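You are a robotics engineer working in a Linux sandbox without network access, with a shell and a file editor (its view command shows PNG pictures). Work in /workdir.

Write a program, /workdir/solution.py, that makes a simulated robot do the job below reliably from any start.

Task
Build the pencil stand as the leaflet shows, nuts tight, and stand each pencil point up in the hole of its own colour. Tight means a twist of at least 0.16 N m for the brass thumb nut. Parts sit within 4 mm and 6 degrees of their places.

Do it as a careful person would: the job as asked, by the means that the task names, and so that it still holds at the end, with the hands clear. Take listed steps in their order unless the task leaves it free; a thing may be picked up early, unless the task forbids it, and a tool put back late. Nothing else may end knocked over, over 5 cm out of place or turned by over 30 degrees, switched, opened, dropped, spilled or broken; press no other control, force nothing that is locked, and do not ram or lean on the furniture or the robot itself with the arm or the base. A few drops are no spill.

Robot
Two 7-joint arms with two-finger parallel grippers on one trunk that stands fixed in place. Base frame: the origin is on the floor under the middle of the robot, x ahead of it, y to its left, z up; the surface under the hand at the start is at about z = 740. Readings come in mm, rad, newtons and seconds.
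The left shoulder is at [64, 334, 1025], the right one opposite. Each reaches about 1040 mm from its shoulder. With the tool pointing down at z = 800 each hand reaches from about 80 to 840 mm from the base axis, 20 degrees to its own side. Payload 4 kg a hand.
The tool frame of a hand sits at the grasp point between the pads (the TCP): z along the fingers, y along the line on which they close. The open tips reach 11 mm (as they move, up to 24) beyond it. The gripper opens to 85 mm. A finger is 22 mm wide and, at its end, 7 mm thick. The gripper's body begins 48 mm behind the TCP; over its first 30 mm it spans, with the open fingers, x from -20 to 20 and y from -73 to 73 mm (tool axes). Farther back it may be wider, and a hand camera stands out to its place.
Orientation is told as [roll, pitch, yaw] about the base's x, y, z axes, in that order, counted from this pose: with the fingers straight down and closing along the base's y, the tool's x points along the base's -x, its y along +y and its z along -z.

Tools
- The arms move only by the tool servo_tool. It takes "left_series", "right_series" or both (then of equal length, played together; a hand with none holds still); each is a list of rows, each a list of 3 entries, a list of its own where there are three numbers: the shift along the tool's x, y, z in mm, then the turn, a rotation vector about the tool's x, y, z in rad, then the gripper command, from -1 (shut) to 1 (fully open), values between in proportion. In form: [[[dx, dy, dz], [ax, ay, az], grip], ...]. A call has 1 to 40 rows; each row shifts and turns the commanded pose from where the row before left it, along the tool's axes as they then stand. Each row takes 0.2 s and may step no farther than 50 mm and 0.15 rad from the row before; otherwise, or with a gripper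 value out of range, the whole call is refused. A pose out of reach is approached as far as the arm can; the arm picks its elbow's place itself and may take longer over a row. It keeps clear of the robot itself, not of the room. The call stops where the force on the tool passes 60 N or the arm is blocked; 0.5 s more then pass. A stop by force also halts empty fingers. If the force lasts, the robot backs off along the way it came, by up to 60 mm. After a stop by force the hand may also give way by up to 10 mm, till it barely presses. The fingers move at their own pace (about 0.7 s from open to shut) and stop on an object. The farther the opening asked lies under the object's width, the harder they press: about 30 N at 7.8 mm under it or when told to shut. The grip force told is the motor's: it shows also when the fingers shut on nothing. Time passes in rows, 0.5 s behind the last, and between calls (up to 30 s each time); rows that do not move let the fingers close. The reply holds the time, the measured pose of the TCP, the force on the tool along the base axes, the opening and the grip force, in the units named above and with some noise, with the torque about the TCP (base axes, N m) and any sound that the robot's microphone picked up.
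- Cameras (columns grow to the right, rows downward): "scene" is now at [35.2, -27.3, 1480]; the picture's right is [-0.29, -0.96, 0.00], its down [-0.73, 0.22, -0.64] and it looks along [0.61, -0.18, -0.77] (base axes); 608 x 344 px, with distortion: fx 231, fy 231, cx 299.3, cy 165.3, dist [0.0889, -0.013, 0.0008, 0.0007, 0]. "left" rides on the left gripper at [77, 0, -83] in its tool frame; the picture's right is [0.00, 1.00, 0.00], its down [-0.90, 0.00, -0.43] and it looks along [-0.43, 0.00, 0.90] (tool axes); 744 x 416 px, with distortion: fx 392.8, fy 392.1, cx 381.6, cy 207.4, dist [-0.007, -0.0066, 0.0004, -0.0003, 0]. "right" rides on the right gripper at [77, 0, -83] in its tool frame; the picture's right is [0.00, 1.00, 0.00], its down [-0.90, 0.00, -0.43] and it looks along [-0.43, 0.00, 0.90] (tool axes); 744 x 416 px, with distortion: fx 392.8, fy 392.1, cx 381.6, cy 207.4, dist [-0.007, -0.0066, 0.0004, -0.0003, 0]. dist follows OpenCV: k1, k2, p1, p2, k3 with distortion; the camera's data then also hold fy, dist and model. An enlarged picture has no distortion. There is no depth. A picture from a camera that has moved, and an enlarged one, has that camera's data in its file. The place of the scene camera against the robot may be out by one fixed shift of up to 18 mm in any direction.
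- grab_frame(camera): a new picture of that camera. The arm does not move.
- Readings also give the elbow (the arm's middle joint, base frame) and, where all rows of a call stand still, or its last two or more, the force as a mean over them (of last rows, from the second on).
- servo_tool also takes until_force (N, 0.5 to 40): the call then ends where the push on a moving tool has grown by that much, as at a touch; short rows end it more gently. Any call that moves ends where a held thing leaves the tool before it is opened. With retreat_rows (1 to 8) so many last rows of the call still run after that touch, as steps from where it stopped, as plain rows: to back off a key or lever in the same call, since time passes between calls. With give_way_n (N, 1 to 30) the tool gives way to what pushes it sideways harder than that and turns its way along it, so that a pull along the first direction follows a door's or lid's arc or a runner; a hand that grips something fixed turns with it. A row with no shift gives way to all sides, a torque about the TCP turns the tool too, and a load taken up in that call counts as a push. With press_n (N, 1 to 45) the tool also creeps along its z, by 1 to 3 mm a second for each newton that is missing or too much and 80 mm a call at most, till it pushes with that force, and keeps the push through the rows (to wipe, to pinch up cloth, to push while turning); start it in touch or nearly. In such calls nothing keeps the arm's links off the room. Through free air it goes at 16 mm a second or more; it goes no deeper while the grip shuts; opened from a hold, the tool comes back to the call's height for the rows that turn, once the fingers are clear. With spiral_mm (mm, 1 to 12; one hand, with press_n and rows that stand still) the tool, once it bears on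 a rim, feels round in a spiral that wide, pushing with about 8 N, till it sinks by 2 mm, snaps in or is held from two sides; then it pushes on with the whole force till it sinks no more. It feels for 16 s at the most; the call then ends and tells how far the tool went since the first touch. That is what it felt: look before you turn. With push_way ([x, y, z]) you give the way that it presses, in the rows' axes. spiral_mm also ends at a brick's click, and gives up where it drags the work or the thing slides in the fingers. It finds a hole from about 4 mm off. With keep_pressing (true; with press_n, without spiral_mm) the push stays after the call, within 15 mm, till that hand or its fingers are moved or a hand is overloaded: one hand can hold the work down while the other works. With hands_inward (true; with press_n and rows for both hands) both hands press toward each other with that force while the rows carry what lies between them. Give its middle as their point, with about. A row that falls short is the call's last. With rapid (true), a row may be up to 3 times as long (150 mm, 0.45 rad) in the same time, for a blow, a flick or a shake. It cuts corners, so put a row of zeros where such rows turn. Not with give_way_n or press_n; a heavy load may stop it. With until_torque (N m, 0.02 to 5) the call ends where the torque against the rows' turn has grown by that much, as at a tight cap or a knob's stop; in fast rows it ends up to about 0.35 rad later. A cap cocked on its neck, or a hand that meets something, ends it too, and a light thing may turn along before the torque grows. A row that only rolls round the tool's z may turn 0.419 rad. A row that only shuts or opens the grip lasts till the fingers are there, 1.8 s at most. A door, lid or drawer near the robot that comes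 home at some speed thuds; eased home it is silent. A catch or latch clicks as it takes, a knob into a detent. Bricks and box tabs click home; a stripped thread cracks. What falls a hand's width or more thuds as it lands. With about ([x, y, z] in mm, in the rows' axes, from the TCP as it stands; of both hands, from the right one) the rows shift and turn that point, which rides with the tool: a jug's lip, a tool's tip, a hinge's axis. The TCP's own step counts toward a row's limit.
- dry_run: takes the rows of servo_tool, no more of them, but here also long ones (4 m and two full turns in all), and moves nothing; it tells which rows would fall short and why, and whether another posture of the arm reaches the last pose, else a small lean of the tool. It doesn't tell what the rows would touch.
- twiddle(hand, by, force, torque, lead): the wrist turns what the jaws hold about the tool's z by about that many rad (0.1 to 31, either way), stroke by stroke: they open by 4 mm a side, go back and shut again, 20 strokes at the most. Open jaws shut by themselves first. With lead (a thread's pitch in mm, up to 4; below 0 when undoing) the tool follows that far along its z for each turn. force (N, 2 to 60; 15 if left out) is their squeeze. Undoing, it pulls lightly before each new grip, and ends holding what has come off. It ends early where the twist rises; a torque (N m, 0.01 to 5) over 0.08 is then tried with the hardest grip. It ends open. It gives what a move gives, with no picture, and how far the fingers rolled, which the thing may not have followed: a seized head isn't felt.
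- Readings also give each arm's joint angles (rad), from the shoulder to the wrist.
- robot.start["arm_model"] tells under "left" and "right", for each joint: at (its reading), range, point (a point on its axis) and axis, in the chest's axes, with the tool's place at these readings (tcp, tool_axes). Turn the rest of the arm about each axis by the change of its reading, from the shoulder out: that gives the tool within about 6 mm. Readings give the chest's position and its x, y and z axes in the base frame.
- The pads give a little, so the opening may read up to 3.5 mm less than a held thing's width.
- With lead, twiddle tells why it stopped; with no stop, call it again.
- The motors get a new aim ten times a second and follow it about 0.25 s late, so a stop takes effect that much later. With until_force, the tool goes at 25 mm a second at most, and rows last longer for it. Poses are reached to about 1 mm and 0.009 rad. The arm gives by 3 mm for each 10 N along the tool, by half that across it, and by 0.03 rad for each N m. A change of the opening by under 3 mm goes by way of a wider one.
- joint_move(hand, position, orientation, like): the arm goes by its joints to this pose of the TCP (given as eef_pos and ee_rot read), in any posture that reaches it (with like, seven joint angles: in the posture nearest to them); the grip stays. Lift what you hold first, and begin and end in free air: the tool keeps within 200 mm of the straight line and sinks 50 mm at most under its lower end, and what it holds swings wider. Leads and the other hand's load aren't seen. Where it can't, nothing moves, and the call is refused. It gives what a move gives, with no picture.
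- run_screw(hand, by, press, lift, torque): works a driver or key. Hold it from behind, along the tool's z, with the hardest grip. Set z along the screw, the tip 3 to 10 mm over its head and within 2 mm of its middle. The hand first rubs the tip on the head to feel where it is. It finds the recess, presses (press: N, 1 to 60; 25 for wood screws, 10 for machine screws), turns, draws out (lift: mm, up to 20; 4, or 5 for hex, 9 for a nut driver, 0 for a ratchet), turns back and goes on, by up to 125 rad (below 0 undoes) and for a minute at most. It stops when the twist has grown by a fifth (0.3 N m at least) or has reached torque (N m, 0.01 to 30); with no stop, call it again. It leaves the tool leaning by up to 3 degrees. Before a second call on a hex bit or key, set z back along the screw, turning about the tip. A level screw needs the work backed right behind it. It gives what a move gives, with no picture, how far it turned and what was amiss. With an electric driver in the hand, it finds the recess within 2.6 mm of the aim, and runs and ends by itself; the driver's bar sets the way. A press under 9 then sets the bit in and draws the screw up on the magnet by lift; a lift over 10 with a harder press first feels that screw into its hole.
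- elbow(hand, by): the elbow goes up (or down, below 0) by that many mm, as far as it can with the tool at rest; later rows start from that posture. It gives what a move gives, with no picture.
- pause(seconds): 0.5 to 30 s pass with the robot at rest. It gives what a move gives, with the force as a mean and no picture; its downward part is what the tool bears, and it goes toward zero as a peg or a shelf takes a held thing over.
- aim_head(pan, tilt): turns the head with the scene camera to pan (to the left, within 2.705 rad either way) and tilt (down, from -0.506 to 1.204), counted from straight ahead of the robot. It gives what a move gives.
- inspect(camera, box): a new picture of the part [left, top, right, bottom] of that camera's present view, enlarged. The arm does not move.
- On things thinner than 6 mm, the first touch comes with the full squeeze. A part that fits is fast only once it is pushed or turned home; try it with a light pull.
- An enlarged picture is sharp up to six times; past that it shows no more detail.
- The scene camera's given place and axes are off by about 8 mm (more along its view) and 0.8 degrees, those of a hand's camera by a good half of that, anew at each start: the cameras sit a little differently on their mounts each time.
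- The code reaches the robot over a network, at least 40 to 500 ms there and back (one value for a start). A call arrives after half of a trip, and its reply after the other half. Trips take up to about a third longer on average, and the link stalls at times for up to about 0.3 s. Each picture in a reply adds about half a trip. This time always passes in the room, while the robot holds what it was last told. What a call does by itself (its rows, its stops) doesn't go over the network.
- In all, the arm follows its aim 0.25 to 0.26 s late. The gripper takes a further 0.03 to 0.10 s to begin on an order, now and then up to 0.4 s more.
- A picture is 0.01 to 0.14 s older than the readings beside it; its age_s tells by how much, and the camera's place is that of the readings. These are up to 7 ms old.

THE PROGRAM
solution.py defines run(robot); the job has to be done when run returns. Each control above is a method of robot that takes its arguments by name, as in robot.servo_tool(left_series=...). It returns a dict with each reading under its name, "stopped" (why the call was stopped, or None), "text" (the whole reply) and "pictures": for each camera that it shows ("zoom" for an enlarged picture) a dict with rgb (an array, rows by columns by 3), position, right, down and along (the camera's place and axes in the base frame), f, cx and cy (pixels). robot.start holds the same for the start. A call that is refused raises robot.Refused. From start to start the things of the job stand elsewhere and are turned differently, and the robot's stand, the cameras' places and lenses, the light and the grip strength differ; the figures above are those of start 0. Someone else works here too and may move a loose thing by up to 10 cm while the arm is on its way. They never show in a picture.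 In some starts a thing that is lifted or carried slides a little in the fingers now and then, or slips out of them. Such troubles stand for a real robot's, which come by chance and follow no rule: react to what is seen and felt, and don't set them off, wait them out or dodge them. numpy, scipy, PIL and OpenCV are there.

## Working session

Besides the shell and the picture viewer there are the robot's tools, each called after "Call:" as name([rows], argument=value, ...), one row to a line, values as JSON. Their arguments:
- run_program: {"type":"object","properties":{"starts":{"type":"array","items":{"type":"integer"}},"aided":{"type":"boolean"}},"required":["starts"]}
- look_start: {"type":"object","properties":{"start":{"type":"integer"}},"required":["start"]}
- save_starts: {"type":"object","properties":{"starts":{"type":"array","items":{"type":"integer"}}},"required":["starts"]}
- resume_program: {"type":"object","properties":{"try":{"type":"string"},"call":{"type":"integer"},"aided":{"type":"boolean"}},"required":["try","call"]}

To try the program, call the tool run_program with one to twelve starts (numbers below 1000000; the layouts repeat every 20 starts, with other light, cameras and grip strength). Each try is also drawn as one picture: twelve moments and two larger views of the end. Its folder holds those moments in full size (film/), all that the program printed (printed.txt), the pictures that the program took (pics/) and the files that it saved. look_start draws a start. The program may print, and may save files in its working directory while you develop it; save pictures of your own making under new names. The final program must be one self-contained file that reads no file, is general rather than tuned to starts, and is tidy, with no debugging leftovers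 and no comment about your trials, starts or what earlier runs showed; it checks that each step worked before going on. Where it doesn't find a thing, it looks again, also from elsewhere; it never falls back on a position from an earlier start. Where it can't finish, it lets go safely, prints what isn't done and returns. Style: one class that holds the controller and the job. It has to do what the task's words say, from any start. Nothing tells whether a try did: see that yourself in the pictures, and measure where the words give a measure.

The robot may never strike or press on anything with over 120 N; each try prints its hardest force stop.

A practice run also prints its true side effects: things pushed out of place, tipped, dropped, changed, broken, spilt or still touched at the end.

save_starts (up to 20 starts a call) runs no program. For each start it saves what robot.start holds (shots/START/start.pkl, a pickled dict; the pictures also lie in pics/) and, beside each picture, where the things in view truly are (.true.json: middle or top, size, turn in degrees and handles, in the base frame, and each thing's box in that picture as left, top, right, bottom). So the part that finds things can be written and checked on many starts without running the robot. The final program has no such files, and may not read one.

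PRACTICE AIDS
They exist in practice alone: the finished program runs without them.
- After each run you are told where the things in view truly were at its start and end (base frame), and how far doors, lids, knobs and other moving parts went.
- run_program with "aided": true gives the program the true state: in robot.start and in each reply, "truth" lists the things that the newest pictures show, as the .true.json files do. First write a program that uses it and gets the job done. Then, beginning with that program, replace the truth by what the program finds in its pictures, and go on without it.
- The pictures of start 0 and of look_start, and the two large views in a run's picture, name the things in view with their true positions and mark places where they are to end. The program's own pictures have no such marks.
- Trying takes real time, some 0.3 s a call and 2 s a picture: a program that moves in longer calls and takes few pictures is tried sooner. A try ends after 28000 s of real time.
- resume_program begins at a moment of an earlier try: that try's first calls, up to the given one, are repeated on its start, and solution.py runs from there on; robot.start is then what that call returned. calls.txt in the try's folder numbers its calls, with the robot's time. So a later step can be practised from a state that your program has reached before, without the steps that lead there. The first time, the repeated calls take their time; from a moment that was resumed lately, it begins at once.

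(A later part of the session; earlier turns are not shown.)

Call:
run_program(starts=[0,1,2,3,4,5,6,7,8,9,10,11], aided=true)

```text
start 0: the program ran to its end; ended at 53 s after 28 calls; force stops 0; side effects: none; picture: runs/010_start0/film.png
truly, at the start (base frame, mm): stone stand base middle [612.0, -211.0, 786.0], turned -90.0 degrees; walnut spacer middle [656.0, 45.0, 773.0], turned 45.0 degrees; walnut spacer middle [766.0, -34.0, 765.0], turned -28.0 degrees; walnut spacer middle [650.0, -94.0, 765.0], turned -180.0 degrees; colour wheel ring middle [630.0, 168.0, 764.0], turned -15.0 degrees; teal brush cup middle [796.0, 99.0, 782.0], turned 91.0 degrees; signal red pencil middle [681.0, -507.0, 760.0], turned 175.0 degrees; bright orange pencil middle [694.0, -383.0, 760.0], turned 175.0 degrees; canary yellow pencil middle [679.0, -582.0, 760.0], turned -5.0 degrees; meadow green pencil middle [688.0, -433.0, 760.0], turned 175.0 degrees; lake teal pencil middle [699.0, -333.0, 760.0], turned 175.0 degrees; true blue pencil middle [683.0, -533.0, 760.0], turned -5.0 degrees; royal purple pencil middle [686.0, -458.0, 760.0], turned 175.0 degrees; lotus pink pencil middle [675.0, -607.0, 760.0], turned 175.0 degrees; chalk white pencil middle [694.0, -408.0, 760.0], turned 175.0 degrees; mist grey pencil middle [677.0, -557.0, 760.0], turned 175.0 degrees
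truly, at the end (base frame, mm): stone stand base middle [612.0, -211.0, 786.0], turned -90.0 degrees; walnut spacer middle [656.0, 45.0, 773.0], turned 45.0 degrees; walnut spacer middle [766.0, -34.0, 765.0], turned -28.0 degrees; walnut spacer middle [650.0, -94.0, 765.0], turned -180.0 degrees; colour wheel ring middle [630.0, 168.0, 764.0], turned -15.0 degrees; teal brush cup middle [796.0, 99.0, 782.0], turned 91.0 degrees; signal red pencil middle [681.0, -507.0, 760.0], turned 175.0 degrees; bright orange pencil middle [694.0, -383.0, 760.0], turned 175.0 degrees; canary yellow pencil middle [679.0, -582.0, 760.0], turned -5.0 degrees; meadow green pencil middle [688.0, -433.0, 760.0], turned 175.0 degrees; lake teal pencil middle [699.0, -333.0, 760.0], turned 175.0 degrees; true blue pencil middle [683.0, -533.0, 760.0], turned -5.0 degrees; royal purple pencil middle [686.0, -458.0, 760.0], turned 175.0 degrees; lotus pink pencil middle [675.0, -607.0, 760.0], turned 175.0 degrees; chalk white pencil middle [694.0, -408.0, 760.0], turned 175.0 degrees; mist grey pencil middle [677.0, -557.0, 760.0], turned 175.0 degrees
left [652. 162. 968.] [650.3 158.9 963.1] [0.001 0.002 0.001] None [] 44.1
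52.8

start 1: the program ran to its end; ended at 48 s after 28 calls; force stops 0; side effects: none; picture: runs/010_start1/film.png
truly, at the start (base frame, mm): stone stand base middle [649.0, -204.0, 786.0], turned 175.0 degrees; walnut spacer middle [471.0, -41.0, 748.0], turned -80.0 degrees; walnut spacer middle [549.0, 1.0, 773.0], turned -136.0 degrees; walnut spacer middle [579.0, -69.0, 773.0], turned -17.0 degrees; colour wheel ring middle [589.0, 161.0, 764.0], turned -15.0 degrees; teal brush cup middle [433.0, 80.0, 782.0], turned -147.0 degrees; signal red pencil middle [599.0, -525.0, 760.0], turned 178.0 degrees; bright orange pencil middle [606.0, -400.0, 760.0], turned 178.0 degrees; canary yellow pencil middle [601.0, -600.0, 760.0], turned -2.0 degrees; meadow green pencil middle [602.0, -450.0, 760.0], turned 178.0 degrees; lake teal pencil middle [607.0, -350.0, 760.0], turned 178.0 degrees; true blue pencil middle [603.0, -550.0, 760.0], turned -2.0 degrees; royal purple pencil middle [601.0, -475.0, 760.0], turned 178.0 degrees; lotus pink pencil middle [598.0, -625.0, 760.0], turned 178.0 degrees; chalk white pencil middle [607.0, -425.0, 760.0], turned 178.0 degrees; mist grey pencil middle [598.0, -575.0, 760.0], turned 178.0 degrees
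truly, at the end (base frame, mm): stone stand base middle [649.0, -204.0, 786.0], turned 175.0 degrees; walnut spacer middle [471.0, -41.0, 748.0], turned -80.0 degrees; walnut spacer middle [549.0, 1.0, 773.0], turned -136.0 degrees; walnut spacer middle [579.0, -69.0, 773.0], turned -17.0 degrees; colour wheel ring middle [589.0, 161.0, 764.0], turned -15.0 degrees; teal brush cup middle [433.0, 80.0, 782.0], turned -147.0 degrees; signal red pencil middle [599.0, -525.0, 760.0], turned 178.0 degrees; bright orange pencil middle [606.0, -400.0, 760.0], turned 178.0 degrees; canary yellow pencil middle [601.0, -600.0, 760.0], turned -2.0 degrees; meadow green pencil middle [602.0, -450.0, 760.0], turned 178.0 degrees; lake teal pencil middle [607.0, -350.0, 760.0], turned 178.0 degrees; true blue pencil middle [603.0, -550.0, 760.0], turned -2.0 degrees; royal purple pencil middle [601.0, -475.0, 760.0], turned 178.0 degrees; lotus pink pencil middle [598.0, -625.0, 760.0], turned 178.0 degrees; chalk white pencil middle [607.0, -425.0, 760.0], turned 178.0 degrees; mist grey pencil middle [598.0, -575.0, 760.0], turned 178.0 degrees
right [ 480. -330. 1060.] [ 479.8 -327.  1062.8] [0.002 0.    0.002] None [] 3.8
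left [616. 246. 880.] [614.9 249.9 876.2] [ 0.002 -0.002 -0.004] None [] 36.8
47.3

start 2: the program ran to its end; ended at 54 s after 28 calls; force stops 0; side effects: none; picture: runs/010_start2/film.png
truly, at the start (base frame, mm): stone stand base middle [579.0, -179.0, 786.0], turned -87.0 degrees; walnut spacer middle [470.0, 154.0, 765.0], turned -121.0 degrees; walnut spacer middle [750.0, -9.0, 765.0], turned 2.0 degrees; walnut spacer middle [707.0, -120.0, 765.0], turned -72.0 degrees; colour wheel ring middle [588.0, 160.0, 764.0], turned -15.0 degrees; teal brush cup middle [713.0, 53.0, 782.0], turned 94.0 degrees; signal red pencil middle [606.0, -495.0, 760.0], turned -178.0 degrees; bright orange pencil middle [603.0, -370.0, 760.0], turned -178.0 degrees; canary yellow pencil middle [613.0, -570.0, 760.0], turned 2.0 degrees; meadow green pencil middle [603.0, -420.0, 760.0], turned -178.0 degrees; lake teal pencil middle [601.0, -320.0, 760.0], turned -178.0 degrees; true blue pencil middle [611.0, -520.0, 760.0], turned 2.0 degrees; royal purple pencil middle [604.0, -445.0, 760.0], turned -178.0 degrees; lotus pink pencil middle [612.0, -595.0, 760.0], turned -178.0 degrees; chalk white pencil middle [606.0, -395.0, 760.0], turned -178.0 degrees; mist grey pencil middle [608.0, -545.0, 760.0], turned -178.0 degrees
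truly, at the end (base frame, mm): stone stand base middle [579.0, -179.0, 786.0], turned -87.0 degrees; walnut spacer middle [470.0, 154.0, 765.0], turned -121.0 degrees; walnut spacer middle [750.0, -9.0, 765.0], turned 2.0 degrees; walnut spacer middle [707.0, -120.0, 765.0], turned -72.0 degrees; colour wheel ring middle [588.0, 160.0, 764.0], turned -15.0 degrees; teal brush cup middle [713.0, 53.0, 782.0], turned 94.0 degrees; signal red pencil middle [606.0, -495.0, 760.0], turned -178.0 degrees; bright orange pencil middle [603.0, -370.0, 760.0], turned -178.0 degrees; canary yellow pencil middle [613.0, -570.0, 760.0], turned 2.0 degrees; meadow green pencil middle [603.0, -420.0, 760.0], turned -178.0 degrees; lake teal pencil middle [601.0, -320.0, 760.0], turned -178.0 degrees; true blue pencil middle [611.0, -520.0, 760.0], turned 2.0 degrees; royal purple pencil middle [604.0, -445.0, 760.0], turned -178.0 degrees; lotus pink pencil middle [612.0, -595.0, 760.0], turned -178.0 degrees; chalk white pencil middle [606.0, -395.0, 760.0], turned -178.0 degrees; mist grey pencil middle [608.0, -545.0, 760.0], turned -178.0 degrees
right [ 480. -330. 1060.] [ 478.  -326.4 1057.6] [-0.002 -0.004  0.004] None [] 3.8
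left [ 480.  350. 1000.] [483.4 352.8 996.4] [-0.003 -0.002 -0.002] None [] 13.6
53.6

start 3: the program ran to its end; ended at 48 s after 28 calls; force stops 0; side effects: none; picture: runs/010_start3/film.png
truly, at the start (base frame, mm): stone stand base middle [507.0, -203.0, 786.0], turned -177.0 degrees; walnut spacer middle [715.0, 103.0, 765.0], turned -39.0 degrees; walnut spacer middle [717.0, -19.0, 765.0], turned 72.0 degrees; walnut spacer middle [552.0, 34.0, 773.0], turned 19.0 degrees; colour wheel ring middle [589.0, 155.0, 764.0], turned -19.0 degrees; teal brush cup middle [636.0, -140.0, 782.0], turned -97.0 degrees; signal red pencil middle [596.0, -495.0, 760.0], turned 179.0 degrees; bright orange pencil middle [600.0, -370.0, 760.0], turned 179.0 degrees; canary yellow pencil middle [599.0, -570.0, 760.0], turned -1.0 degrees; meadow green pencil middle [597.0, -420.0, 760.0], turned 179.0 degrees; lake teal pencil middle [600.0, -320.0, 760.0], turned 179.0 degrees; true blue pencil middle [600.0, -520.0, 760.0], turned -1.0 degrees; royal purple pencil middle [597.0, -445.0, 760.0], turned 179.0 degrees; lotus pink pencil middle [597.0, -595.0, 760.0], turned 179.0 degrees; chalk white pencil middle [601.0, -395.0, 760.0], turned 179.0 degrees; mist grey pencil middle [595.0, -545.0, 760.0], turned 179.0 degrees
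truly, at the end (base frame, mm): stone stand base middle [507.0, -203.0, 786.0], turned -177.0 degrees; walnut spacer middle [715.0, 103.0, 765.0], turned -39.0 degrees; walnut spacer middle [717.0, -19.0, 765.0], turned 72.0 degrees; walnut spacer middle [552.0, 34.0, 773.0], turned 19.0 degrees; colour wheel ring middle [589.0, 155.0, 764.0], turned -19.0 degrees; teal brush cup middle [636.0, -140.0, 782.0], turned -97.0 degrees; signal red pencil middle [596.0, -495.0, 760.0], turned 179.0 degrees; bright orange pencil middle [600.0, -370.0, 760.0], turned 179.0 degrees; canary yellow pencil middle [599.0, -570.0, 760.0], turned -1.0 degrees; meadow green pencil middle [597.0, -420.0, 760.0], turned 179.0 degrees; lake teal pencil middle [600.0, -320.0, 760.0], turned 179.0 degrees; true blue pencil middle [600.0, -520.0, 760.0], turned -1.0 degrees; royal purple pencil middle [597.0, -445.0, 760.0], turned 179.0 degrees; lotus pink pencil middle [597.0, -595.0, 760.0], turned 179.0 degrees; chalk white pencil middle [601.0, -395.0, 760.0], turned 179.0 degrees; mist grey pencil middle [595.0, -545.0, 760.0], turned 179.0 degrees
47.2

start 4: the program ran to its end; ended at 50 s after 28 calls; force stops 0; side effects: none; picture: runs/010_start4/film.png
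truly, at the start (base frame, mm): stone stand base middle [564.0, -196.0, 786.0], turned -83.0 degrees; walnut spacer middle [675.0, -59.0, 773.0], turned 15.0 degrees; walnut spacer middle [705.0, -132.0, 765.0], turned -97.0 degrees; walnut spacer middle [716.0, 135.0, 765.0], turned -48.0 degrees; colour wheel ring middle [588.0, 160.0, 764.0], turned -15.0 degrees; teal brush cup middle [730.0, 23.0, 760.0], turned 87.0 degrees; signal red pencil middle [589.0, -529.0, 760.0], turned 175.0 degrees; bright orange pencil middle [602.0, -404.0, 760.0], turned 175.0 degrees; canary yellow pencil middle [587.0, -604.0, 760.0], turned -5.0 degrees; meadow green pencil middle [596.0, -454.0, 760.0], turned 175.0 degrees; lake teal pencil middle [606.0, -355.0, 760.0], turned 175.0 degrees; true blue pencil middle [591.0, -554.0, 760.0], turned -5.0 degrees; royal purple pencil middle [594.0, -479.0, 760.0], turned 175.0 degrees; lotus pink pencil middle [583.0, -629.0, 760.0], turned 175.0 degrees; chalk white pencil middle [602.0, -430.0, 760.0], turned 175.0 degrees; mist grey pencil middle [585.0, -579.0, 760.0], turned 175.0 degrees
truly, at the end (base frame, mm): stone stand base middle [564.0, -196.0, 786.0], turned -83.0 degrees; walnut spacer middle [675.0, -59.0, 773.0], turned 15.0 degrees; walnut spacer middle [705.0, -132.0, 765.0], turned -97.0 degrees; walnut spacer middle [716.0, 135.0, 765.0], turned -48.0 degrees; colour wheel ring middle [588.0, 160.0, 764.0], turned -15.0 degrees; teal brush cup middle [730.0, 23.0, 760.0], turned 87.0 degrees; signal red pencil middle [589.0, -529.0, 760.0], turned 175.0 degrees; bright orange pencil middle [602.0, -404.0, 760.0], turned 175.0 degrees; canary yellow pencil middle [587.0, -604.0, 760.0], turned -5.0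 degrees; meadow green pencil middle [596.0, -454.0, 760.0], turned 175.0 degrees; lake teal pencil middle [606.0, -355.0, 760.0], turned 175.0 degrees; true blue pencil middle [591.0, -554.0, 760.0], turned -5.0 degrees; royal purple pencil middle [594.0, -479.0, 760.0], turned 175.0 degrees; lotus pink pencil middle [583.0, -629.0, 760.0], turned 175.0 degrees; chalk white pencil middle [602.0, -430.0, 760.0], turned 175.0 degrees; mist grey pencil middle [585.0, -579.0, 760.0], turned 175.0 degrees
49.6

start 5: the program ran to its end; ended at 45 s after 28 calls; force stops 0; side effects: none; picture: runs/010_start5/film.png
truly, at the start (base frame, mm): stone stand base middle [616.0, -191.0, 786.0], turned -82.0 degrees; walnut spacer middle [475.0, -91.0, 765.0], turned -94.0 degrees; walnut spacer middle [412.0, 108.0, 765.0], turned -49.0 degrees; walnut spacer middle [618.0, -53.0, 773.0], turned 107.0 degrees; colour wheel ring middle [596.0, 159.0, 764.0], turned -15.0 degrees; teal brush cup middle [488.0, -202.0, 782.0], turned 53.0 degrees; signal red pencil middle [602.0, -523.0, 760.0], turned 166.0 degrees; bright orange pencil middle [635.0, -402.0, 760.0], turned 166.0 degrees; canary yellow pencil middle [588.0, -596.0, 760.0], turned -14.0 degrees; meadow green pencil middle [621.0, -450.0, 760.0], turned 166.0 degrees; lake teal pencil middle [648.0, -354.0, 760.0], turned 166.0 degrees; true blue pencil middle [600.0, -548.0, 760.0], turned -14.0 degrees; royal purple pencil middle [615.0, -474.0, 760.0], turned 166.0 degrees; lotus pink pencil middle [579.0, -620.0, 760.0], turned 166.0 degrees; chalk white pencil middle [631.0, -427.0, 760.0], turned 166.0 degrees; mist grey pencil middle [590.0, -571.0, 760.0], turned 166.0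 degrees
truly, at the end (base frame, mm): stone stand base middle [616.0, -191.0, 786.0], turned -82.0 degrees; walnut spacer middle [475.0, -91.0, 765.0], turned -94.0 degrees; walnut spacer middle [412.0, 108.0, 765.0], turned -49.0 degrees; walnut spacer middle [618.0, -53.0, 773.0], turned 107.0 degrees; colour wheel ring middle [596.0, 159.0, 764.0], turned -15.0 degrees; teal brush cup middle [488.0, -202.0, 782.0], turned 53.0 degrees; signal red pencil middle [602.0, -523.0, 760.0], turned 166.0 degrees; bright orange pencil middle [635.0, -402.0, 760.0], turned 166.0 degrees; canary yellow pencil middle [588.0, -596.0, 760.0], turned -14.0 degrees; meadow green pencil middle [621.0, -450.0, 760.0], turned 166.0 degrees; lake teal pencil middle [648.0, -354.0, 760.0], turned 166.0 degrees; true blue pencil middle [600.0, -548.0, 760.0], turned -14.0 degrees; royal purple pencil middle [615.0, -474.0, 760.0], turned 166.0 degrees; lotus pink pencil middle [579.0, -620.0, 760.0], turned 166.0 degrees; chalk white pencil middle [631.0, -427.0, 760.0], turned 166.0 degrees; mist grey pencil middle [590.0, -571.0, 760.0], turned 166.0 degrees
44.6

start 6: the program ran to its end; ended at 42 s after 28 calls; force stops 0; side effects: none; picture: runs/010_start6/film.png
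truly, at the start (base frame, mm): stone stand base middle [617.0, -208.0, 786.0], turned -92.0 degrees; walnut spacer middle [485.0, 29.0, 765.0], turned 164.0 degrees; walnut spacer middle [786.0, -13.0, 765.0], turned 94.0 degrees; walnut spacer middle [784.0, -276.0, 765.0], turned -175.0 degrees; colour wheel ring middle [638.0, 160.0, 764.0], turned -15.0 degrees; teal brush cup middle [494.0, -34.0, 782.0], turned -83.0 degrees; signal red pencil middle [670.0, -530.0, 760.0], turned 176.0 degrees; bright orange pencil middle [681.0, -406.0, 760.0], turned 176.0 degrees; canary yellow pencil middle [668.0, -605.0, 760.0], turned -4.0 degrees; meadow green pencil middle [675.0, -455.0, 760.0], turned 176.0 degrees; lake teal pencil middle [685.0, -356.0, 760.0], turned 176.0 degrees; true blue pencil middle [672.0, -555.0, 760.0], turned -4.0 degrees; royal purple pencil middle [673.0, -480.0, 760.0], turned 176.0 degrees; lotus pink pencil middle [665.0, -630.0, 760.0], turned 176.0 degrees; chalk white pencil middle [681.0, -431.0, 760.0], turned 176.0 degrees; mist grey pencil middle [666.0, -580.0, 760.0], turned 176.0 degrees
truly, at the end (base frame, mm): stone stand base middle [617.0, -208.0, 786.0], turned -92.0 degrees; walnut spacer middle [485.0, 29.0, 765.0], turned 164.0 degrees; walnut spacer middle [786.0, -13.0, 765.0], turned 94.0 degrees; walnut spacer middle [784.0, -276.0, 765.0], turned -175.0 degrees; colour wheel ring middle [638.0, 160.0, 764.0], turned -15.0 degrees; teal brush cup middle [494.0, -34.0, 782.0], turned -83.0 degrees; signal red pencil middle [670.0, -530.0, 760.0], turned 176.0 degrees; bright orange pencil middle [681.0, -406.0, 760.0], turned 176.0 degrees; canary yellow pencil middle [668.0, -605.0, 760.0], turned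 -4.0 degrees; meadow green pencil middle [675.0, -455.0, 760.0], turned 176.0 degrees; lake teal pencil middle [685.0, -356.0, 760.0], turned 176.0 degrees; true blue pencil middle [672.0, -555.0, 760.0], turned -4.0 degrees; royal purple pencil middle [673.0, -480.0, 760.0], turned 176.0 degrees; lotus pink pencil middle [665.0, -630.0, 760.0], turned 176.0 degrees; chalk white pencil middle [681.0, -431.0, 760.0], turned 176.0 degrees; mist grey pencil middle [666.0, -580.0, 760.0], turned 176.0 degrees
41.5

start 7: the program ran to its end; ended at 46 s after 28 calls; force stops 0; side effects: none; picture: runs/010_start7/film.png
truly, at the start (base frame, mm): stone stand base middle [569.0, -206.0, 786.0], turned -8.0 degrees; walnut spacer middle [414.0, -216.0, 765.0], turned -45.0 degrees; walnut spacer middle [469.0, -86.0, 748.0], turned 88.0 degrees; walnut spacer middle [696.0, -64.0, 765.0], turned -34.0 degrees; colour wheel ring middle [588.0, 160.0, 764.0], turned -15.0 degrees; teal brush cup middle [715.0, -128.0, 782.0], turned 135.0 degrees; signal red pencil middle [608.0, -515.0, 760.0], turned -179.0 degrees; bright orange pencil middle [608.0, -390.0, 760.0], turned -179.0 degrees; canary yellow pencil middle [613.0, -590.0, 760.0], turned 1.0 degrees; meadow green pencil middle [607.0, -440.0, 760.0], turned -179.0 degrees; lake teal pencil middle [608.0, -340.0, 760.0], turned -179.0 degrees; true blue pencil middle [612.0, -540.0, 760.0], turned 1.0 degrees; royal purple pencil middle [607.0, -465.0, 760.0], turned -179.0 degrees; lotus pink pencil middle [611.0, -615.0, 760.0], turned -179.0 degrees; chalk white pencil middle [611.0, -415.0, 760.0], turned -179.0 degrees; mist grey pencil middle [609.0, -565.0, 760.0], turned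 -179.0 degrees
truly, at the end (base frame, mm): stone stand base middle [569.0, -206.0, 786.0], turned -8.0 degrees; walnut spacer middle [414.0, -216.0, 765.0], turned -45.0 degrees; walnut spacer middle [469.0, -86.0, 748.0], turned 88.0 degrees; walnut spacer middle [696.0, -64.0, 765.0], turned -34.0 degrees; colour wheel ring middle [588.0, 160.0, 764.0], turned -15.0 degrees; teal brush cup middle [715.0, -128.0, 782.0], turned 135.0 degrees; signal red pencil middle [608.0, -515.0, 760.0], turned -179.0 degrees; bright orange pencil middle [608.0, -390.0, 760.0], turned -179.0 degrees; canary yellow pencil middle [613.0, -590.0, 760.0], turned 1.0 degrees; meadow green pencil middle [607.0, -440.0, 760.0], turned -179.0 degrees; lake teal pencil middle [608.0, -340.0, 760.0], turned -179.0 degrees; true blue pencil middle [612.0, -540.0, 760.0], turned 1.0 degrees; royal purple pencil middle [607.0, -465.0, 760.0], turned -179.0 degrees; lotus pink pencil middle [611.0, -615.0, 760.0], turned -179.0 degrees; chalk white pencil middle [611.0, -415.0, 760.0], turned -179.0 degrees; mist grey pencil middle [609.0, -565.0, 760.0], turned -179.0 degrees
45.7

start 8: the program ran to its end; ended at 51 s after 28 calls; force stops 0; side effects: none; picture: runs/010_start8/film.png
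truly, at the start (base frame, mm): stone stand base middle [645.0, -187.0, 786.0], turned -65.0 degrees; walnut spacer middle [671.0, -1.0, 773.0], turned 0.0 degrees; walnut spacer middle [523.0, -175.0, 765.0], turned 24.0 degrees; walnut spacer middle [398.0, 55.0, 765.0], turned 179.0 degrees; colour wheel ring middle [588.0, 160.0, 764.0], turned -15.0 degrees; teal brush cup middle [723.0, 67.0, 782.0], turned -129.0 degrees; signal red pencil middle [635.0, -516.0, 760.0], turned -176.0 degrees; bright orange pencil middle [628.0, -391.0, 760.0], turned -176.0 degrees; canary yellow pencil middle [644.0, -590.0, 760.0], turned 4.0 degrees; meadow green pencil middle [630.0, -441.0, 760.0], turned -176.0 degrees; lake teal pencil middle [625.0, -341.0, 760.0], turned -176.0 degrees; true blue pencil middle [640.0, -540.0, 760.0], turned 4.0 degrees; royal purple pencil middle [631.0, -466.0, 760.0], turned -176.0 degrees; lotus pink pencil middle [644.0, -615.0, 760.0], turned -176.0 degrees; chalk white pencil middle [632.0, -416.0, 760.0], turned -176.0 degrees; mist grey pencil middle [638.0, -566.0, 760.0], turned -176.0 degrees
truly, at the end (base frame, mm): stone stand base middle [645.0, -187.0, 786.0], turned -65.0 degrees; walnut spacer middle [671.0, -1.0, 773.0], turned 0.0 degrees; walnut spacer middle [523.0, -175.0, 765.0], turned 24.0 degrees; walnut spacer middle [398.0, 55.0, 765.0], turned 179.0 degrees; colour wheel ring middle [588.0, 160.0, 764.0], turned -15.0 degrees; teal brush cup middle [723.0, 67.0, 782.0], turned -129.0 degrees; signal red pencil middle [635.0, -516.0, 760.0], turned -176.0 degrees; bright orange pencil middle [628.0, -391.0, 760.0], turned -176.0 degrees; canary yellow pencil middle [644.0, -590.0, 760.0], turned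 4.0 degrees; meadow green pencil middle [630.0, -441.0, 760.0], turned -176.0 degrees; lake teal pencil middle [625.0, -341.0, 760.0], turned -176.0 degrees; true blue pencil middle [640.0, -540.0, 760.0], turned 4.0 degrees; royal purple pencil middle [631.0, -466.0, 760.0], turned -176.0 degrees; lotus pink pencil middle [644.0, -615.0, 760.0], turned -176.0 degrees; chalk white pencil middle [632.0, -416.0, 760.0], turned -176.0 degrees; mist grey pencil middle [638.0, -566.0, 760.0], turned -176.0 degrees
50.5

start 9: the program ran to its end; ended at 44 s after 28 calls; force stops 0; side effects: none; picture: runs/010_start9/film.png
truly, at the start (base frame, mm): stone stand base middle [583.0, -191.0, 786.0], turned 15.0 degrees; walnut spacer middle [392.0, 19.0, 765.0], turned -147.0 degrees; walnut spacer middle [456.0, -161.0, 765.0], turned -34.0 degrees; walnut spacer middle [539.0, -34.0, 773.0], turned 103.0 degrees; colour wheel ring middle [577.0, 152.0, 764.0], turned -14.0 degrees; teal brush cup middle [711.0, -134.0, 782.0], turned -2.0 degrees; signal red pencil middle [638.0, -515.0, 760.0], turned -177.0 degrees; bright orange pencil middle [634.0, -390.0, 760.0], turned -177.0 degrees; canary yellow pencil middle [646.0, -590.0, 760.0], turned 3.0 degrees; meadow green pencil middle [634.0, -440.0, 760.0], turned -177.0 degrees; lake teal pencil middle [631.0, -340.0, 760.0], turned -177.0 degrees; true blue pencil middle [644.0, -540.0, 760.0], turned 3.0 degrees; royal purple pencil middle [636.0, -465.0, 760.0], turned -177.0 degrees; lotus pink pencil middle [645.0, -615.0, 760.0], turned -177.0 degrees; chalk white pencil middle [637.0, -415.0, 760.0], turned -177.0 degrees; mist grey pencil middle [641.0, -565.0, 760.0], turned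 -177.0 degrees
truly, at the end (base frame, mm): stone stand base middle [583.0, -191.0, 786.0], turned 15.0 degrees; walnut spacer middle [392.0, 19.0, 765.0], turned -147.0 degrees; walnut spacer middle [456.0, -161.0, 765.0], turned -34.0 degrees; walnut spacer middle [539.0, -34.0, 773.0], turned 103.0 degrees; colour wheel ring middle [577.0, 152.0, 764.0], turned -14.0 degrees; teal brush cup middle [711.0, -134.0, 782.0], turned -2.0 degrees; signal red pencil middle [638.0, -515.0, 760.0], turned -177.0 degrees; bright orange pencil middle [634.0, -390.0, 760.0], turned -177.0 degrees; canary yellow pencil middle [646.0, -590.0, 760.0], turned 3.0 degrees; meadow green pencil middle [634.0, -440.0, 760.0], turned -177.0 degrees; lake teal pencil middle [631.0, -340.0, 760.0], turned -177.0 degrees; true blue pencil middle [644.0, -540.0, 760.0], turned 3.0 degrees; royal purple pencil middle [636.0, -465.0, 760.0], turned -177.0 degrees; lotus pink pencil middle [645.0, -615.0, 760.0], turned -177.0 degrees; chalk white pencil middle [637.0, -415.0, 760.0], turned -177.0 degrees; mist grey pencil middle [641.0, -565.0, 760.0], turned -177.0 degrees
right [ 661. -478.  960.] [ 663.3 -479.   956.4] [ 0.002  0.002 -0.002] None [] 22.9
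43.4

start 10: the program ran to its end; ended at 54 s after 28 calls; force stops 0; side effects: none; picture: runs/010_start10/film.png
truly, at the start (base frame, mm): stone stand base middle [578.0, -190.0, 786.0], turned -90.0 degrees; walnut spacer middle [723.0, 61.0, 765.0], turned -55.0 degrees; walnut spacer middle [432.0, -238.0, 765.0], turned 147.0 degrees; walnut spacer middle [635.0, 4.0, 773.0], turned -42.0 degrees; colour wheel ring middle [588.0, 160.0, 764.0], turned -15.0 degrees; teal brush cup middle [695.0, -229.0, 782.0], turned 130.0 degrees; signal red pencil middle [593.0, -504.0, 760.0], turned -179.0 degrees; bright orange pencil middle [592.0, -379.0, 760.0], turned -179.0 degrees; canary yellow pencil middle [599.0, -579.0, 760.0], turned 1.0 degrees; meadow green pencil middle [591.0, -429.0, 760.0], turned -179.0 degrees; lake teal pencil middle [591.0, -329.0, 760.0], turned -179.0 degrees; true blue pencil middle [597.0, -529.0, 760.0], turned 1.0 degrees; royal purple pencil middle [592.0, -454.0, 760.0], turned -179.0 degrees; lotus pink pencil middle [597.0, -604.0, 760.0], turned -179.0 degrees; chalk white pencil middle [594.0, -404.0, 760.0], turned -179.0 degrees; mist grey pencil middle [594.0, -554.0, 760.0], turned -179.0 degrees
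truly, at the end (base frame, mm): stone stand base middle [578.0, -190.0, 786.0], turned -90.0 degrees; walnut spacer middle [723.0, 61.0, 765.0], turned -55.0 degrees; walnut spacer middle [432.0, -238.0, 765.0], turned 147.0 degrees; walnut spacer middle [635.0, 4.0, 773.0], turned -42.0 degrees; colour wheel ring middle [588.0, 160.0, 764.0], turned -15.0 degrees; teal brush cup middle [695.0, -229.0, 782.0], turned 130.0 degrees; signal red pencil middle [593.0, -504.0, 760.0], turned -179.0 degrees; bright orange pencil middle [592.0, -379.0, 760.0], turned -179.0 degrees; canary yellow pencil middle [599.0, -579.0, 760.0], turned 1.0 degrees; meadow green pencil middle [591.0, -429.0, 760.0], turned -179.0 degrees; lake teal pencil middle [591.0, -329.0, 760.0], turned -179.0 degrees; true blue pencil middle [597.0, -529.0, 760.0], turned 1.0 degrees; royal purple pencil middle [592.0, -454.0, 760.0], turned -179.0 degrees; lotus pink pencil middle [597.0, -604.0, 760.0], turned -179.0 degrees; chalk white pencil middle [594.0, -404.0, 760.0], turned -179.0 degrees; mist grey pencil middle [594.0, -554.0, 760.0], turned -179.0 degrees
right [ 555. -103.  877.] [ 553.8 -103.7  880.8] [ 0.002 -0.009 -0.003] None [] 16.9
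52.8

start 11: the program ran to its end; ended at 46 s after 28 calls; force stops 0; side effects: none; picture: runs/010_start11/film.png
truly, at the start (base frame, mm): stone stand base middle [516.0, -239.0, 786.0], turned 19.0 degrees; walnut spacer middle [700.0, -319.0, 765.0], turned 5.0 degrees; walnut spacer middle [404.0, -28.0, 765.0], turned 102.0 degrees; walnut spacer middle [728.0, -275.0, 765.0], turned 77.0 degrees; colour wheel ring middle [597.0, 107.0, 764.0], turned -17.0 degrees; teal brush cup middle [715.0, -182.0, 782.0], turned -1.0 degrees; signal red pencil middle [611.0, -577.0, 760.0], turned 180.0 degrees; bright orange pencil middle [614.0, -452.0, 760.0], turned 180.0 degrees; canary yellow pencil middle [614.0, -652.0, 760.0], turned 0.0 degrees; meadow green pencil middle [611.0, -502.0, 760.0], turned 180.0 degrees; lake teal pencil middle [614.0, -402.0, 760.0], turned 180.0 degrees; true blue pencil middle [615.0, -602.0, 760.0], turned 0.0 degrees; royal purple pencil middle [611.0, -527.0, 760.0], turned 180.0 degrees; lotus pink pencil middle [612.0, -677.0, 760.0], turned 180.0 degrees; chalk white pencil middle [616.0, -477.0, 760.0], turned 180.0 degrees; mist grey pencil middle [611.0, -627.0, 760.0], turned 180.0 degrees
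truly, at the end (base frame, mm): stone stand base middle [516.0, -239.0, 786.0], turned 19.0 degrees; walnut spacer middle [700.0, -319.0, 765.0], turned 5.0 degrees; walnut spacer middle [404.0, -28.0, 765.0], turned 102.0 degrees; walnut spacer middle [728.0, -275.0, 765.0], turned 77.0 degrees; colour wheel ring middle [597.0, 107.0, 764.0], turned -17.0 degrees; teal brush cup middle [715.0, -182.0, 782.0], turned -1.0 degrees; signal red pencil middle [611.0, -577.0, 760.0], turned 180.0 degrees; bright orange pencil middle [614.0, -452.0, 760.0], turned 180.0 degrees; canary yellow pencil middle [614.0, -652.0, 760.0], turned 0.0 degrees; meadow green pencil middle [611.0, -502.0, 760.0], turned 180.0 degrees; lake teal pencil middle [614.0, -402.0, 760.0], turned 180.0 degrees; true blue pencil middle [615.0, -602.0, 760.0], turned 0.0 degrees; royal purple pencil middle [611.0, -527.0, 760.0], turned 180.0 degrees; lotus pink pencil middle [612.0, -677.0, 760.0], turned 180.0 degrees; chalk white pencil middle [616.0, -477.0, 760.0], turned 180.0 degrees; mist grey pencil middle [611.0, -627.0, 760.0], turned 180.0 degrees
45.3
```

Call:
run_program(starts=[12,13,16,17,18,19], aided=true)

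```text
start 12: the program ran to its end; ended at 45 s after 28 calls; force stops 0; side effects: none; picture: runs/011_start12/film.png
truly, at the start (base frame, mm): stone stand base middle [557.0, -196.0, 786.0], turned -93.0 degrees; walnut spacer middle [522.0, -93.0, 765.0], turned -114.0 degrees; walnut spacer middle [443.0, -33.0, 765.0], turned 152.0 degrees; walnut spacer middle [443.0, 115.0, 765.0], turned 24.0 degrees; colour wheel ring middle [588.0, 160.0, 764.0], turned -15.0 degrees; teal brush cup middle [697.0, -134.0, 782.0], turned 124.0 degrees; signal red pencil middle [593.0, -520.0, 760.0], turned -179.0 degrees; bright orange pencil middle [592.0, -395.0, 760.0], turned -179.0 degrees; canary yellow pencil middle [599.0, -595.0, 760.0], turned 1.0 degrees; meadow green pencil middle [591.0, -445.0, 760.0], turned -179.0 degrees; lake teal pencil middle [590.0, -345.0, 760.0], turned -179.0 degrees; true blue pencil middle [597.0, -545.0, 760.0], turned 1.0 degrees; royal purple pencil middle [591.0, -470.0, 760.0], turned -179.0 degrees; lotus pink pencil middle [597.0, -620.0, 760.0], turned -179.0 degrees; chalk white pencil middle [594.0, -420.0, 760.0], turned -179.0 degrees; mist grey pencil middle [594.0, -570.0, 760.0], turned -179.0 degrees
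truly, at the end (base frame, mm): stone stand base middle [557.0, -196.0, 786.0], turned -93.0 degrees; walnut spacer middle [522.0, -93.0, 765.0], turned -114.0 degrees; walnut spacer middle [443.0, -33.0, 765.0], turned 152.0 degrees; walnut spacer middle [443.0, 115.0, 765.0], turned 24.0 degrees; colour wheel ring middle [588.0, 160.0, 764.0], turned -15.0 degrees; teal brush cup middle [697.0, -134.0, 782.0], turned 124.0 degrees; signal red pencil middle [593.0, -520.0, 760.0], turned -179.0 degrees; bright orange pencil middle [592.0, -395.0, 760.0], turned -179.0 degrees; canary yellow pencil middle [599.0, -595.0, 760.0], turned 1.0 degrees; meadow green pencil middle [591.0, -445.0, 760.0], turned -179.0 degrees; lake teal pencil middle [590.0, -345.0, 760.0], turned -179.0 degrees; true blue pencil middle [597.0, -545.0, 760.0], turned 1.0 degrees; royal purple pencil middle [591.0, -470.0, 760.0], turned -179.0 degrees; lotus pink pencil middle [597.0, -620.0, 760.0], turned -179.0 degrees; chalk white pencil middle [594.0, -420.0, 760.0], turned -179.0 degrees; mist grey pencil middle [594.0, -570.0, 760.0], turned -179.0 degrees
45.2

start 13: the program ran to its end; ended at 52 s after 28 calls; force stops 0; side effects: none; picture: runs/011_start13/film.png
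truly, at the start (base frame, mm): stone stand base middle [656.0, -305.0, 786.0], turned -166.0 degrees; walnut spacer middle [508.0, -346.0, 765.0], turned 116.0 degrees; walnut spacer middle [719.0, -121.0, 765.0], turned 120.0 degrees; walnut spacer middle [563.0, -135.0, 773.0], turned 160.0 degrees; colour wheel ring middle [588.0, 60.0, 764.0], turned -15.0 degrees; teal brush cup middle [446.0, -166.0, 782.0], turned -18.0 degrees; signal red pencil middle [618.0, -627.0, 760.0], turned 177.0 degrees; bright orange pencil middle [625.0, -502.0, 760.0], turned 177.0 degrees; canary yellow pencil middle [618.0, -702.0, 760.0], turned -3.0 degrees; meadow green pencil middle [621.0, -552.0, 760.0], turned 177.0 degrees; lake teal pencil middle [627.0, -452.0, 760.0], turned 177.0 degrees; true blue pencil middle [620.0, -652.0, 760.0], turned -3.0 degrees; royal purple pencil middle [620.0, -577.0, 760.0], turned 177.0 degrees; lotus pink pencil middle [615.0, -727.0, 760.0], turned 177.0 degrees; chalk white pencil middle [626.0, -527.0, 760.0], turned 177.0 degrees; mist grey pencil middle [615.0, -677.0, 760.0], turned 177.0 degrees
truly, at the end (base frame, mm): stone stand base middle [656.0, -305.0, 786.0], turned -166.0 degrees; walnut spacer middle [508.0, -346.0, 765.0], turned 116.0 degrees; walnut spacer middle [719.0, -121.0, 765.0], turned 120.0 degrees; walnut spacer middle [563.0, -135.0, 773.0], turned 160.0 degrees; colour wheel ring middle [588.0, 60.0, 764.0], turned -15.0 degrees; teal brush cup middle [446.0, -166.0, 782.0], turned -18.0 degrees; signal red pencil middle [618.0, -627.0, 760.0], turned 177.0 degrees; bright orange pencil middle [625.0, -502.0, 760.0], turned 177.0 degrees; canary yellow pencil middle [618.0, -702.0, 760.0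], turned -3.0 degrees; meadow green pencil middle [621.0, -552.0, 760.0], turned 177.0 degrees; lake teal pencil middle [627.0, -452.0, 760.0], turned 177.0 degrees; true blue pencil middle [620.0, -652.0, 760.0], turned -3.0 degrees; royal purple pencil middle [620.0, -577.0, 760.0], turned 177.0 degrees; lotus pink pencil middle [615.0, -727.0, 760.0], turned 177.0 degrees; chalk white pencil middle [626.0, -527.0, 760.0], turned 177.0 degrees; mist grey pencil middle [615.0, -677.0, 760.0], turned 177.0 degrees
51.3

start 16: the program ran to its end; ended at 46 s after 28 calls; force stops 0; side effects: none; picture: runs/011_start16/film.png
truly, at the start (base frame, mm): stone stand base middle [626.0, -209.0, 786.0], turned -85.0 degrees; walnut spacer middle [778.0, -226.0, 765.0], turned 72.0 degrees; walnut spacer middle [510.0, -76.0, 765.0], turned -142.0 degrees; walnut spacer middle [766.0, -58.0, 765.0], turned -51.0 degrees; colour wheel ring middle [638.0, 160.0, 764.0], turned -15.0 degrees; teal brush cup middle [489.0, 100.0, 782.0], turned 81.0 degrees; signal red pencil middle [639.0, -511.0, 760.0], turned 178.0 degrees; bright orange pencil middle [646.0, -386.0, 760.0], turned 178.0 degrees; canary yellow pencil middle [641.0, -586.0, 760.0], turned -2.0 degrees; meadow green pencil middle [642.0, -436.0, 760.0], turned 178.0 degrees; lake teal pencil middle [648.0, -336.0, 760.0], turned 178.0 degrees; true blue pencil middle [643.0, -536.0, 760.0], turned -2.0 degrees; royal purple pencil middle [641.0, -461.0, 760.0], turned 178.0 degrees; lotus pink pencil middle [638.0, -611.0, 760.0], turned 178.0 degrees; chalk white pencil middle [647.0, -411.0, 760.0], turned 178.0 degrees; mist grey pencil middle [638.0, -561.0, 760.0],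 turned 178.0 degrees
truly, at the end (base frame, mm): stone stand base middle [626.0, -209.0, 786.0], turned -85.0 degrees; walnut spacer middle [778.0, -226.0, 765.0], turned 72.0 degrees; walnut spacer middle [510.0, -76.0, 765.0], turned -142.0 degrees; walnut spacer middle [766.0, -58.0, 765.0], turned -51.0 degrees; colour wheel ring middle [638.0, 160.0, 764.0], turned -15.0 degrees; teal brush cup middle [489.0, 100.0, 782.0], turned 81.0 degrees; signal red pencil middle [639.0, -511.0, 760.0], turned 178.0 degrees; bright orange pencil middle [646.0, -386.0, 760.0], turned 178.0 degrees; canary yellow pencil middle [641.0, -586.0, 760.0], turned -2.0 degrees; meadow green pencil middle [642.0, -436.0, 760.0], turned 178.0 degrees; lake teal pencil middle [648.0, -336.0, 760.0], turned 178.0 degrees; true blue pencil middle [643.0, -536.0, 760.0], turned -2.0 degrees; royal purple pencil middle [641.0, -461.0, 760.0], turned 178.0 degrees; lotus pink pencil middle [638.0, -611.0, 760.0], turned 178.0 degrees; chalk white pencil middle [647.0, -411.0, 760.0], turned 178.0 degrees; mist grey pencil middle [638.0, -561.0, 760.0], turned 178.0 degrees
left [ 650.   80. 1010.] [ 648.5   83.2 1012.3] [ 0.006  0.006 -0.001] None [] 8.6
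right [ 680. -240. 1010.] [ 678.6 -239.7 1015.9] [0.002 0.002 0.   ] None [] 8.6
right [ 649. -204.  965.] [ 652.  -203.8  961.4] [-0.003 -0.003  0.006] None [] 17.5
right [ 518. -474.  918.] [ 520.9 -470.3  916.3] [-0.001  0.003 -0.003] None [] 28.1
45.8

start 17: the program ran to its end; ended at 50 s after 28 calls; force stops 0; side effects: none; picture: runs/011_start17/film.png
truly, at the start (base frame, mm): stone stand base middle [573.0, -173.0, 786.0], turned -87.0 degrees; walnut spacer middle [688.0, -206.0, 765.0], turned -66.0 degrees; walnut spacer middle [733.0, -98.0, 765.0], turned -44.0 degrees; walnut spacer middle [434.0, -99.0, 765.0], turned 173.0 degrees; colour wheel ring middle [608.0, 158.0, 764.0], turned -20.0 degrees; teal brush cup middle [554.0, -52.0, 790.0], turned 76.0 degrees; signal red pencil middle [638.0, -503.0, 760.0], turned -173.0 degrees; bright orange pencil middle [625.0, -378.0, 760.0], turned -173.0 degrees; canary yellow pencil middle [652.0, -577.0, 760.0], turned 7.0 degrees; meadow green pencil middle [629.0, -428.0, 760.0], turned -173.0 degrees; lake teal pencil middle [619.0, -329.0, 760.0], turned -173.0 degrees; true blue pencil middle [645.0, -527.0, 760.0], turned 7.0 degrees; royal purple pencil middle [632.0, -453.0, 760.0], turned -173.0 degrees; lotus pink pencil middle [653.0, -602.0, 760.0], turned -173.0 degrees; chalk white pencil middle [630.0, -403.0, 760.0], turned -173.0 degrees; mist grey pencil middle [645.0, -552.0, 760.0], turned -173.0 degrees
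truly, at the end (base frame, mm): stone stand base middle [573.0, -173.0, 786.0], turned -87.0 degrees; walnut spacer middle [688.0, -206.0, 765.0], turned -66.0 degrees; walnut spacer middle [733.0, -98.0, 765.0], turned -44.0 degrees; walnut spacer middle [434.0, -99.0, 765.0], turned 173.0 degrees; colour wheel ring middle [608.0, 158.0, 764.0], turned -20.0 degrees; teal brush cup middle [554.0, -52.0, 790.0], turned 76.0 degrees; signal red pencil middle [638.0, -503.0, 760.0], turned -173.0 degrees; bright orange pencil middle [625.0, -378.0, 760.0], turned -173.0 degrees; canary yellow pencil middle [652.0, -577.0, 760.0], turned 7.0 degrees; meadow green pencil middle [629.0, -428.0, 760.0], turned -173.0 degrees; lake teal pencil middle [619.0, -329.0, 760.0], turned -173.0 degrees; true blue pencil middle [645.0, -527.0, 760.0], turned 7.0 degrees; royal purple pencil middle [632.0, -453.0, 760.0], turned -173.0 degrees; lotus pink pencil middle [653.0, -602.0, 760.0], turned -173.0 degrees; chalk white pencil middle [630.0, -403.0, 760.0], turned -173.0 degrees; mist grey pencil middle [645.0, -552.0, 760.0], turned -173.0 degrees
right [547. -87. 877.] [550.2 -90.  878.6] [ 0.002  0.002 -0.   ] None [] 17.2
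49.8

start 18: the program ran to its end; ended at 46 s after 28 calls; force stops 0; side effects: none; picture: runs/011_start18/film.png
truly, at the start (base frame, mm): stone stand base middle [577.0, -209.0, 786.0], turned -94.0 degrees; walnut spacer middle [641.0, -87.0, 765.0], turned -6.0 degrees; walnut spacer middle [412.0, 22.0, 765.0], turned -92.0 degrees; walnut spacer middle [696.0, -81.0, 765.0], turned 92.0 degrees; colour wheel ring middle [585.0, 199.0, 764.0], turned -17.0 degrees; teal brush cup middle [611.0, 68.0, 790.0], turned 139.0 degrees; signal red pencil middle [612.0, -510.0, 760.0], turned -173.0 degrees; bright orange pencil middle [600.0, -386.0, 760.0], turned -173.0 degrees; canary yellow pencil middle [625.0, -584.0, 760.0], turned 7.0 degrees; meadow green pencil middle [604.0, -435.0, 760.0], turned -173.0 degrees; lake teal pencil middle [595.0, -336.0, 760.0], turned -173.0 degrees; true blue pencil middle [619.0, -534.0, 760.0], turned 7.0 degrees; royal purple pencil middle [607.0, -460.0, 760.0], turned -173.0 degrees; lotus pink pencil middle [626.0, -609.0, 760.0], turned -173.0 degrees; chalk white pencil middle [605.0, -410.0, 760.0], turned -173.0 degrees; mist grey pencil middle [618.0, -560.0, 760.0], turned -173.0 degrees
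truly, at the end (base frame, mm): stone stand base middle [577.0, -209.0, 786.0], turned -94.0 degrees; walnut spacer middle [641.0, -87.0, 765.0], turned -6.0 degrees; walnut spacer middle [412.0, 22.0, 765.0], turned -92.0 degrees; walnut spacer middle [696.0, -81.0, 765.0], turned 92.0 degrees; colour wheel ring middle [585.0, 199.0, 764.0], turned -17.0 degrees; teal brush cup middle [611.0, 68.0, 790.0], turned 139.0 degrees; signal red pencil middle [612.0, -510.0, 760.0], turned -173.0 degrees; bright orange pencil middle [600.0, -386.0, 760.0], turned -173.0 degrees; canary yellow pencil middle [625.0, -584.0, 760.0], turned 7.0 degrees; meadow green pencil middle [604.0, -435.0, 760.0], turned -173.0 degrees; lake teal pencil middle [595.0, -336.0, 760.0], turned -173.0 degrees; true blue pencil middle [619.0, -534.0, 760.0], turned 7.0 degrees; royal purple pencil middle [607.0, -460.0, 760.0], turned -173.0 degrees; lotus pink pencil middle [626.0, -609.0, 760.0], turned -173.0 degrees; chalk white pencil middle [605.0, -410.0, 760.0], turned -173.0 degrees; mist grey pencil middle [618.0, -560.0, 760.0], turned -173.0 degrees
45.6

start 19: the program ran to its end; ended at 48 s after 28 calls; force stops 0; side effects: none; picture: runs/011_start19/film.png
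truly, at the start (base frame, mm): stone stand base middle [564.0, -239.0, 786.0], turned -85.0 degrees; walnut spacer middle [536.0, 13.0, 773.0], turned 117.0 degrees; walnut spacer middle [538.0, -83.0, 773.0], turned -28.0 degrees; walnut spacer middle [401.0, -33.0, 765.0], turned -83.0 degrees; colour wheel ring middle [620.0, 134.0, 764.0], turned -14.0 degrees; teal brush cup middle [584.0, -18.0, 790.0], turned -174.0 degrees; signal red pencil middle [621.0, -574.0, 760.0], turned -168.0 degrees; bright orange pencil middle [597.0, -451.0, 760.0], turned -168.0 degrees; canary yellow pencil middle [641.0, -646.0, 760.0], turned 12.0 degrees; meadow green pencil middle [605.0, -501.0, 760.0], turned -168.0 degrees; lake teal pencil middle [586.0, -402.0, 760.0], turned -168.0 degrees; true blue pencil middle [630.0, -597.0, 760.0], turned 12.0 degrees; royal purple pencil middle [610.0, -525.0, 760.0], turned -168.0 degrees; lotus pink pencil middle [644.0, -671.0, 760.0], turned -168.0 degrees; chalk white pencil middle [604.0, -475.0, 760.0], turned -168.0 degrees; mist grey pencil middle [631.0, -623.0, 760.0], turned -168.0 degrees
truly, at the end (base frame, mm): stone stand base middle [564.0, -239.0, 786.0], turned -85.0 degrees; walnut spacer middle [536.0, 13.0, 773.0], turned 117.0 degrees; walnut spacer middle [538.0, -83.0, 773.0], turned -28.0 degrees; walnut spacer middle [401.0, -33.0, 765.0], turned -83.0 degrees; colour wheel ring middle [620.0, 134.0, 764.0], turned -14.0 degrees; teal brush cup middle [584.0, -18.0, 790.0], turned -174.0 degrees; signal red pencil middle [621.0, -574.0, 760.0], turned -168.0 degrees; bright orange pencil middle [597.0, -451.0, 760.0], turned -168.0 degrees; canary yellow pencil middle [641.0, -646.0, 760.0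], turned 12.0 degrees; meadow green pencil middle [605.0, -501.0, 760.0], turned -168.0 degrees; lake teal pencil middle [586.0, -402.0, 760.0], turned -168.0 degrees; true blue pencil middle [630.0, -597.0, 760.0], turned 12.0 degrees; royal purple pencil middle [610.0, -525.0, 760.0], turned -168.0 degrees; lotus pink pencil middle [644.0, -671.0, 760.0], turned -168.0 degrees; chalk white pencil middle [604.0, -475.0, 760.0], turned -168.0 degrees; mist grey pencil middle [631.0, -623.0, 760.0], turned -168.0 degrees
left [ 480.  350. 1000.] [ 481.5  347.7 1003.7] [-0.003 -0.002  0.001] None [] 12.7
left [650. 219. 880.] [650.7 221.6 877.1] [ 0.002 -0.003 -0.003] None [] 36.6
47.6
```

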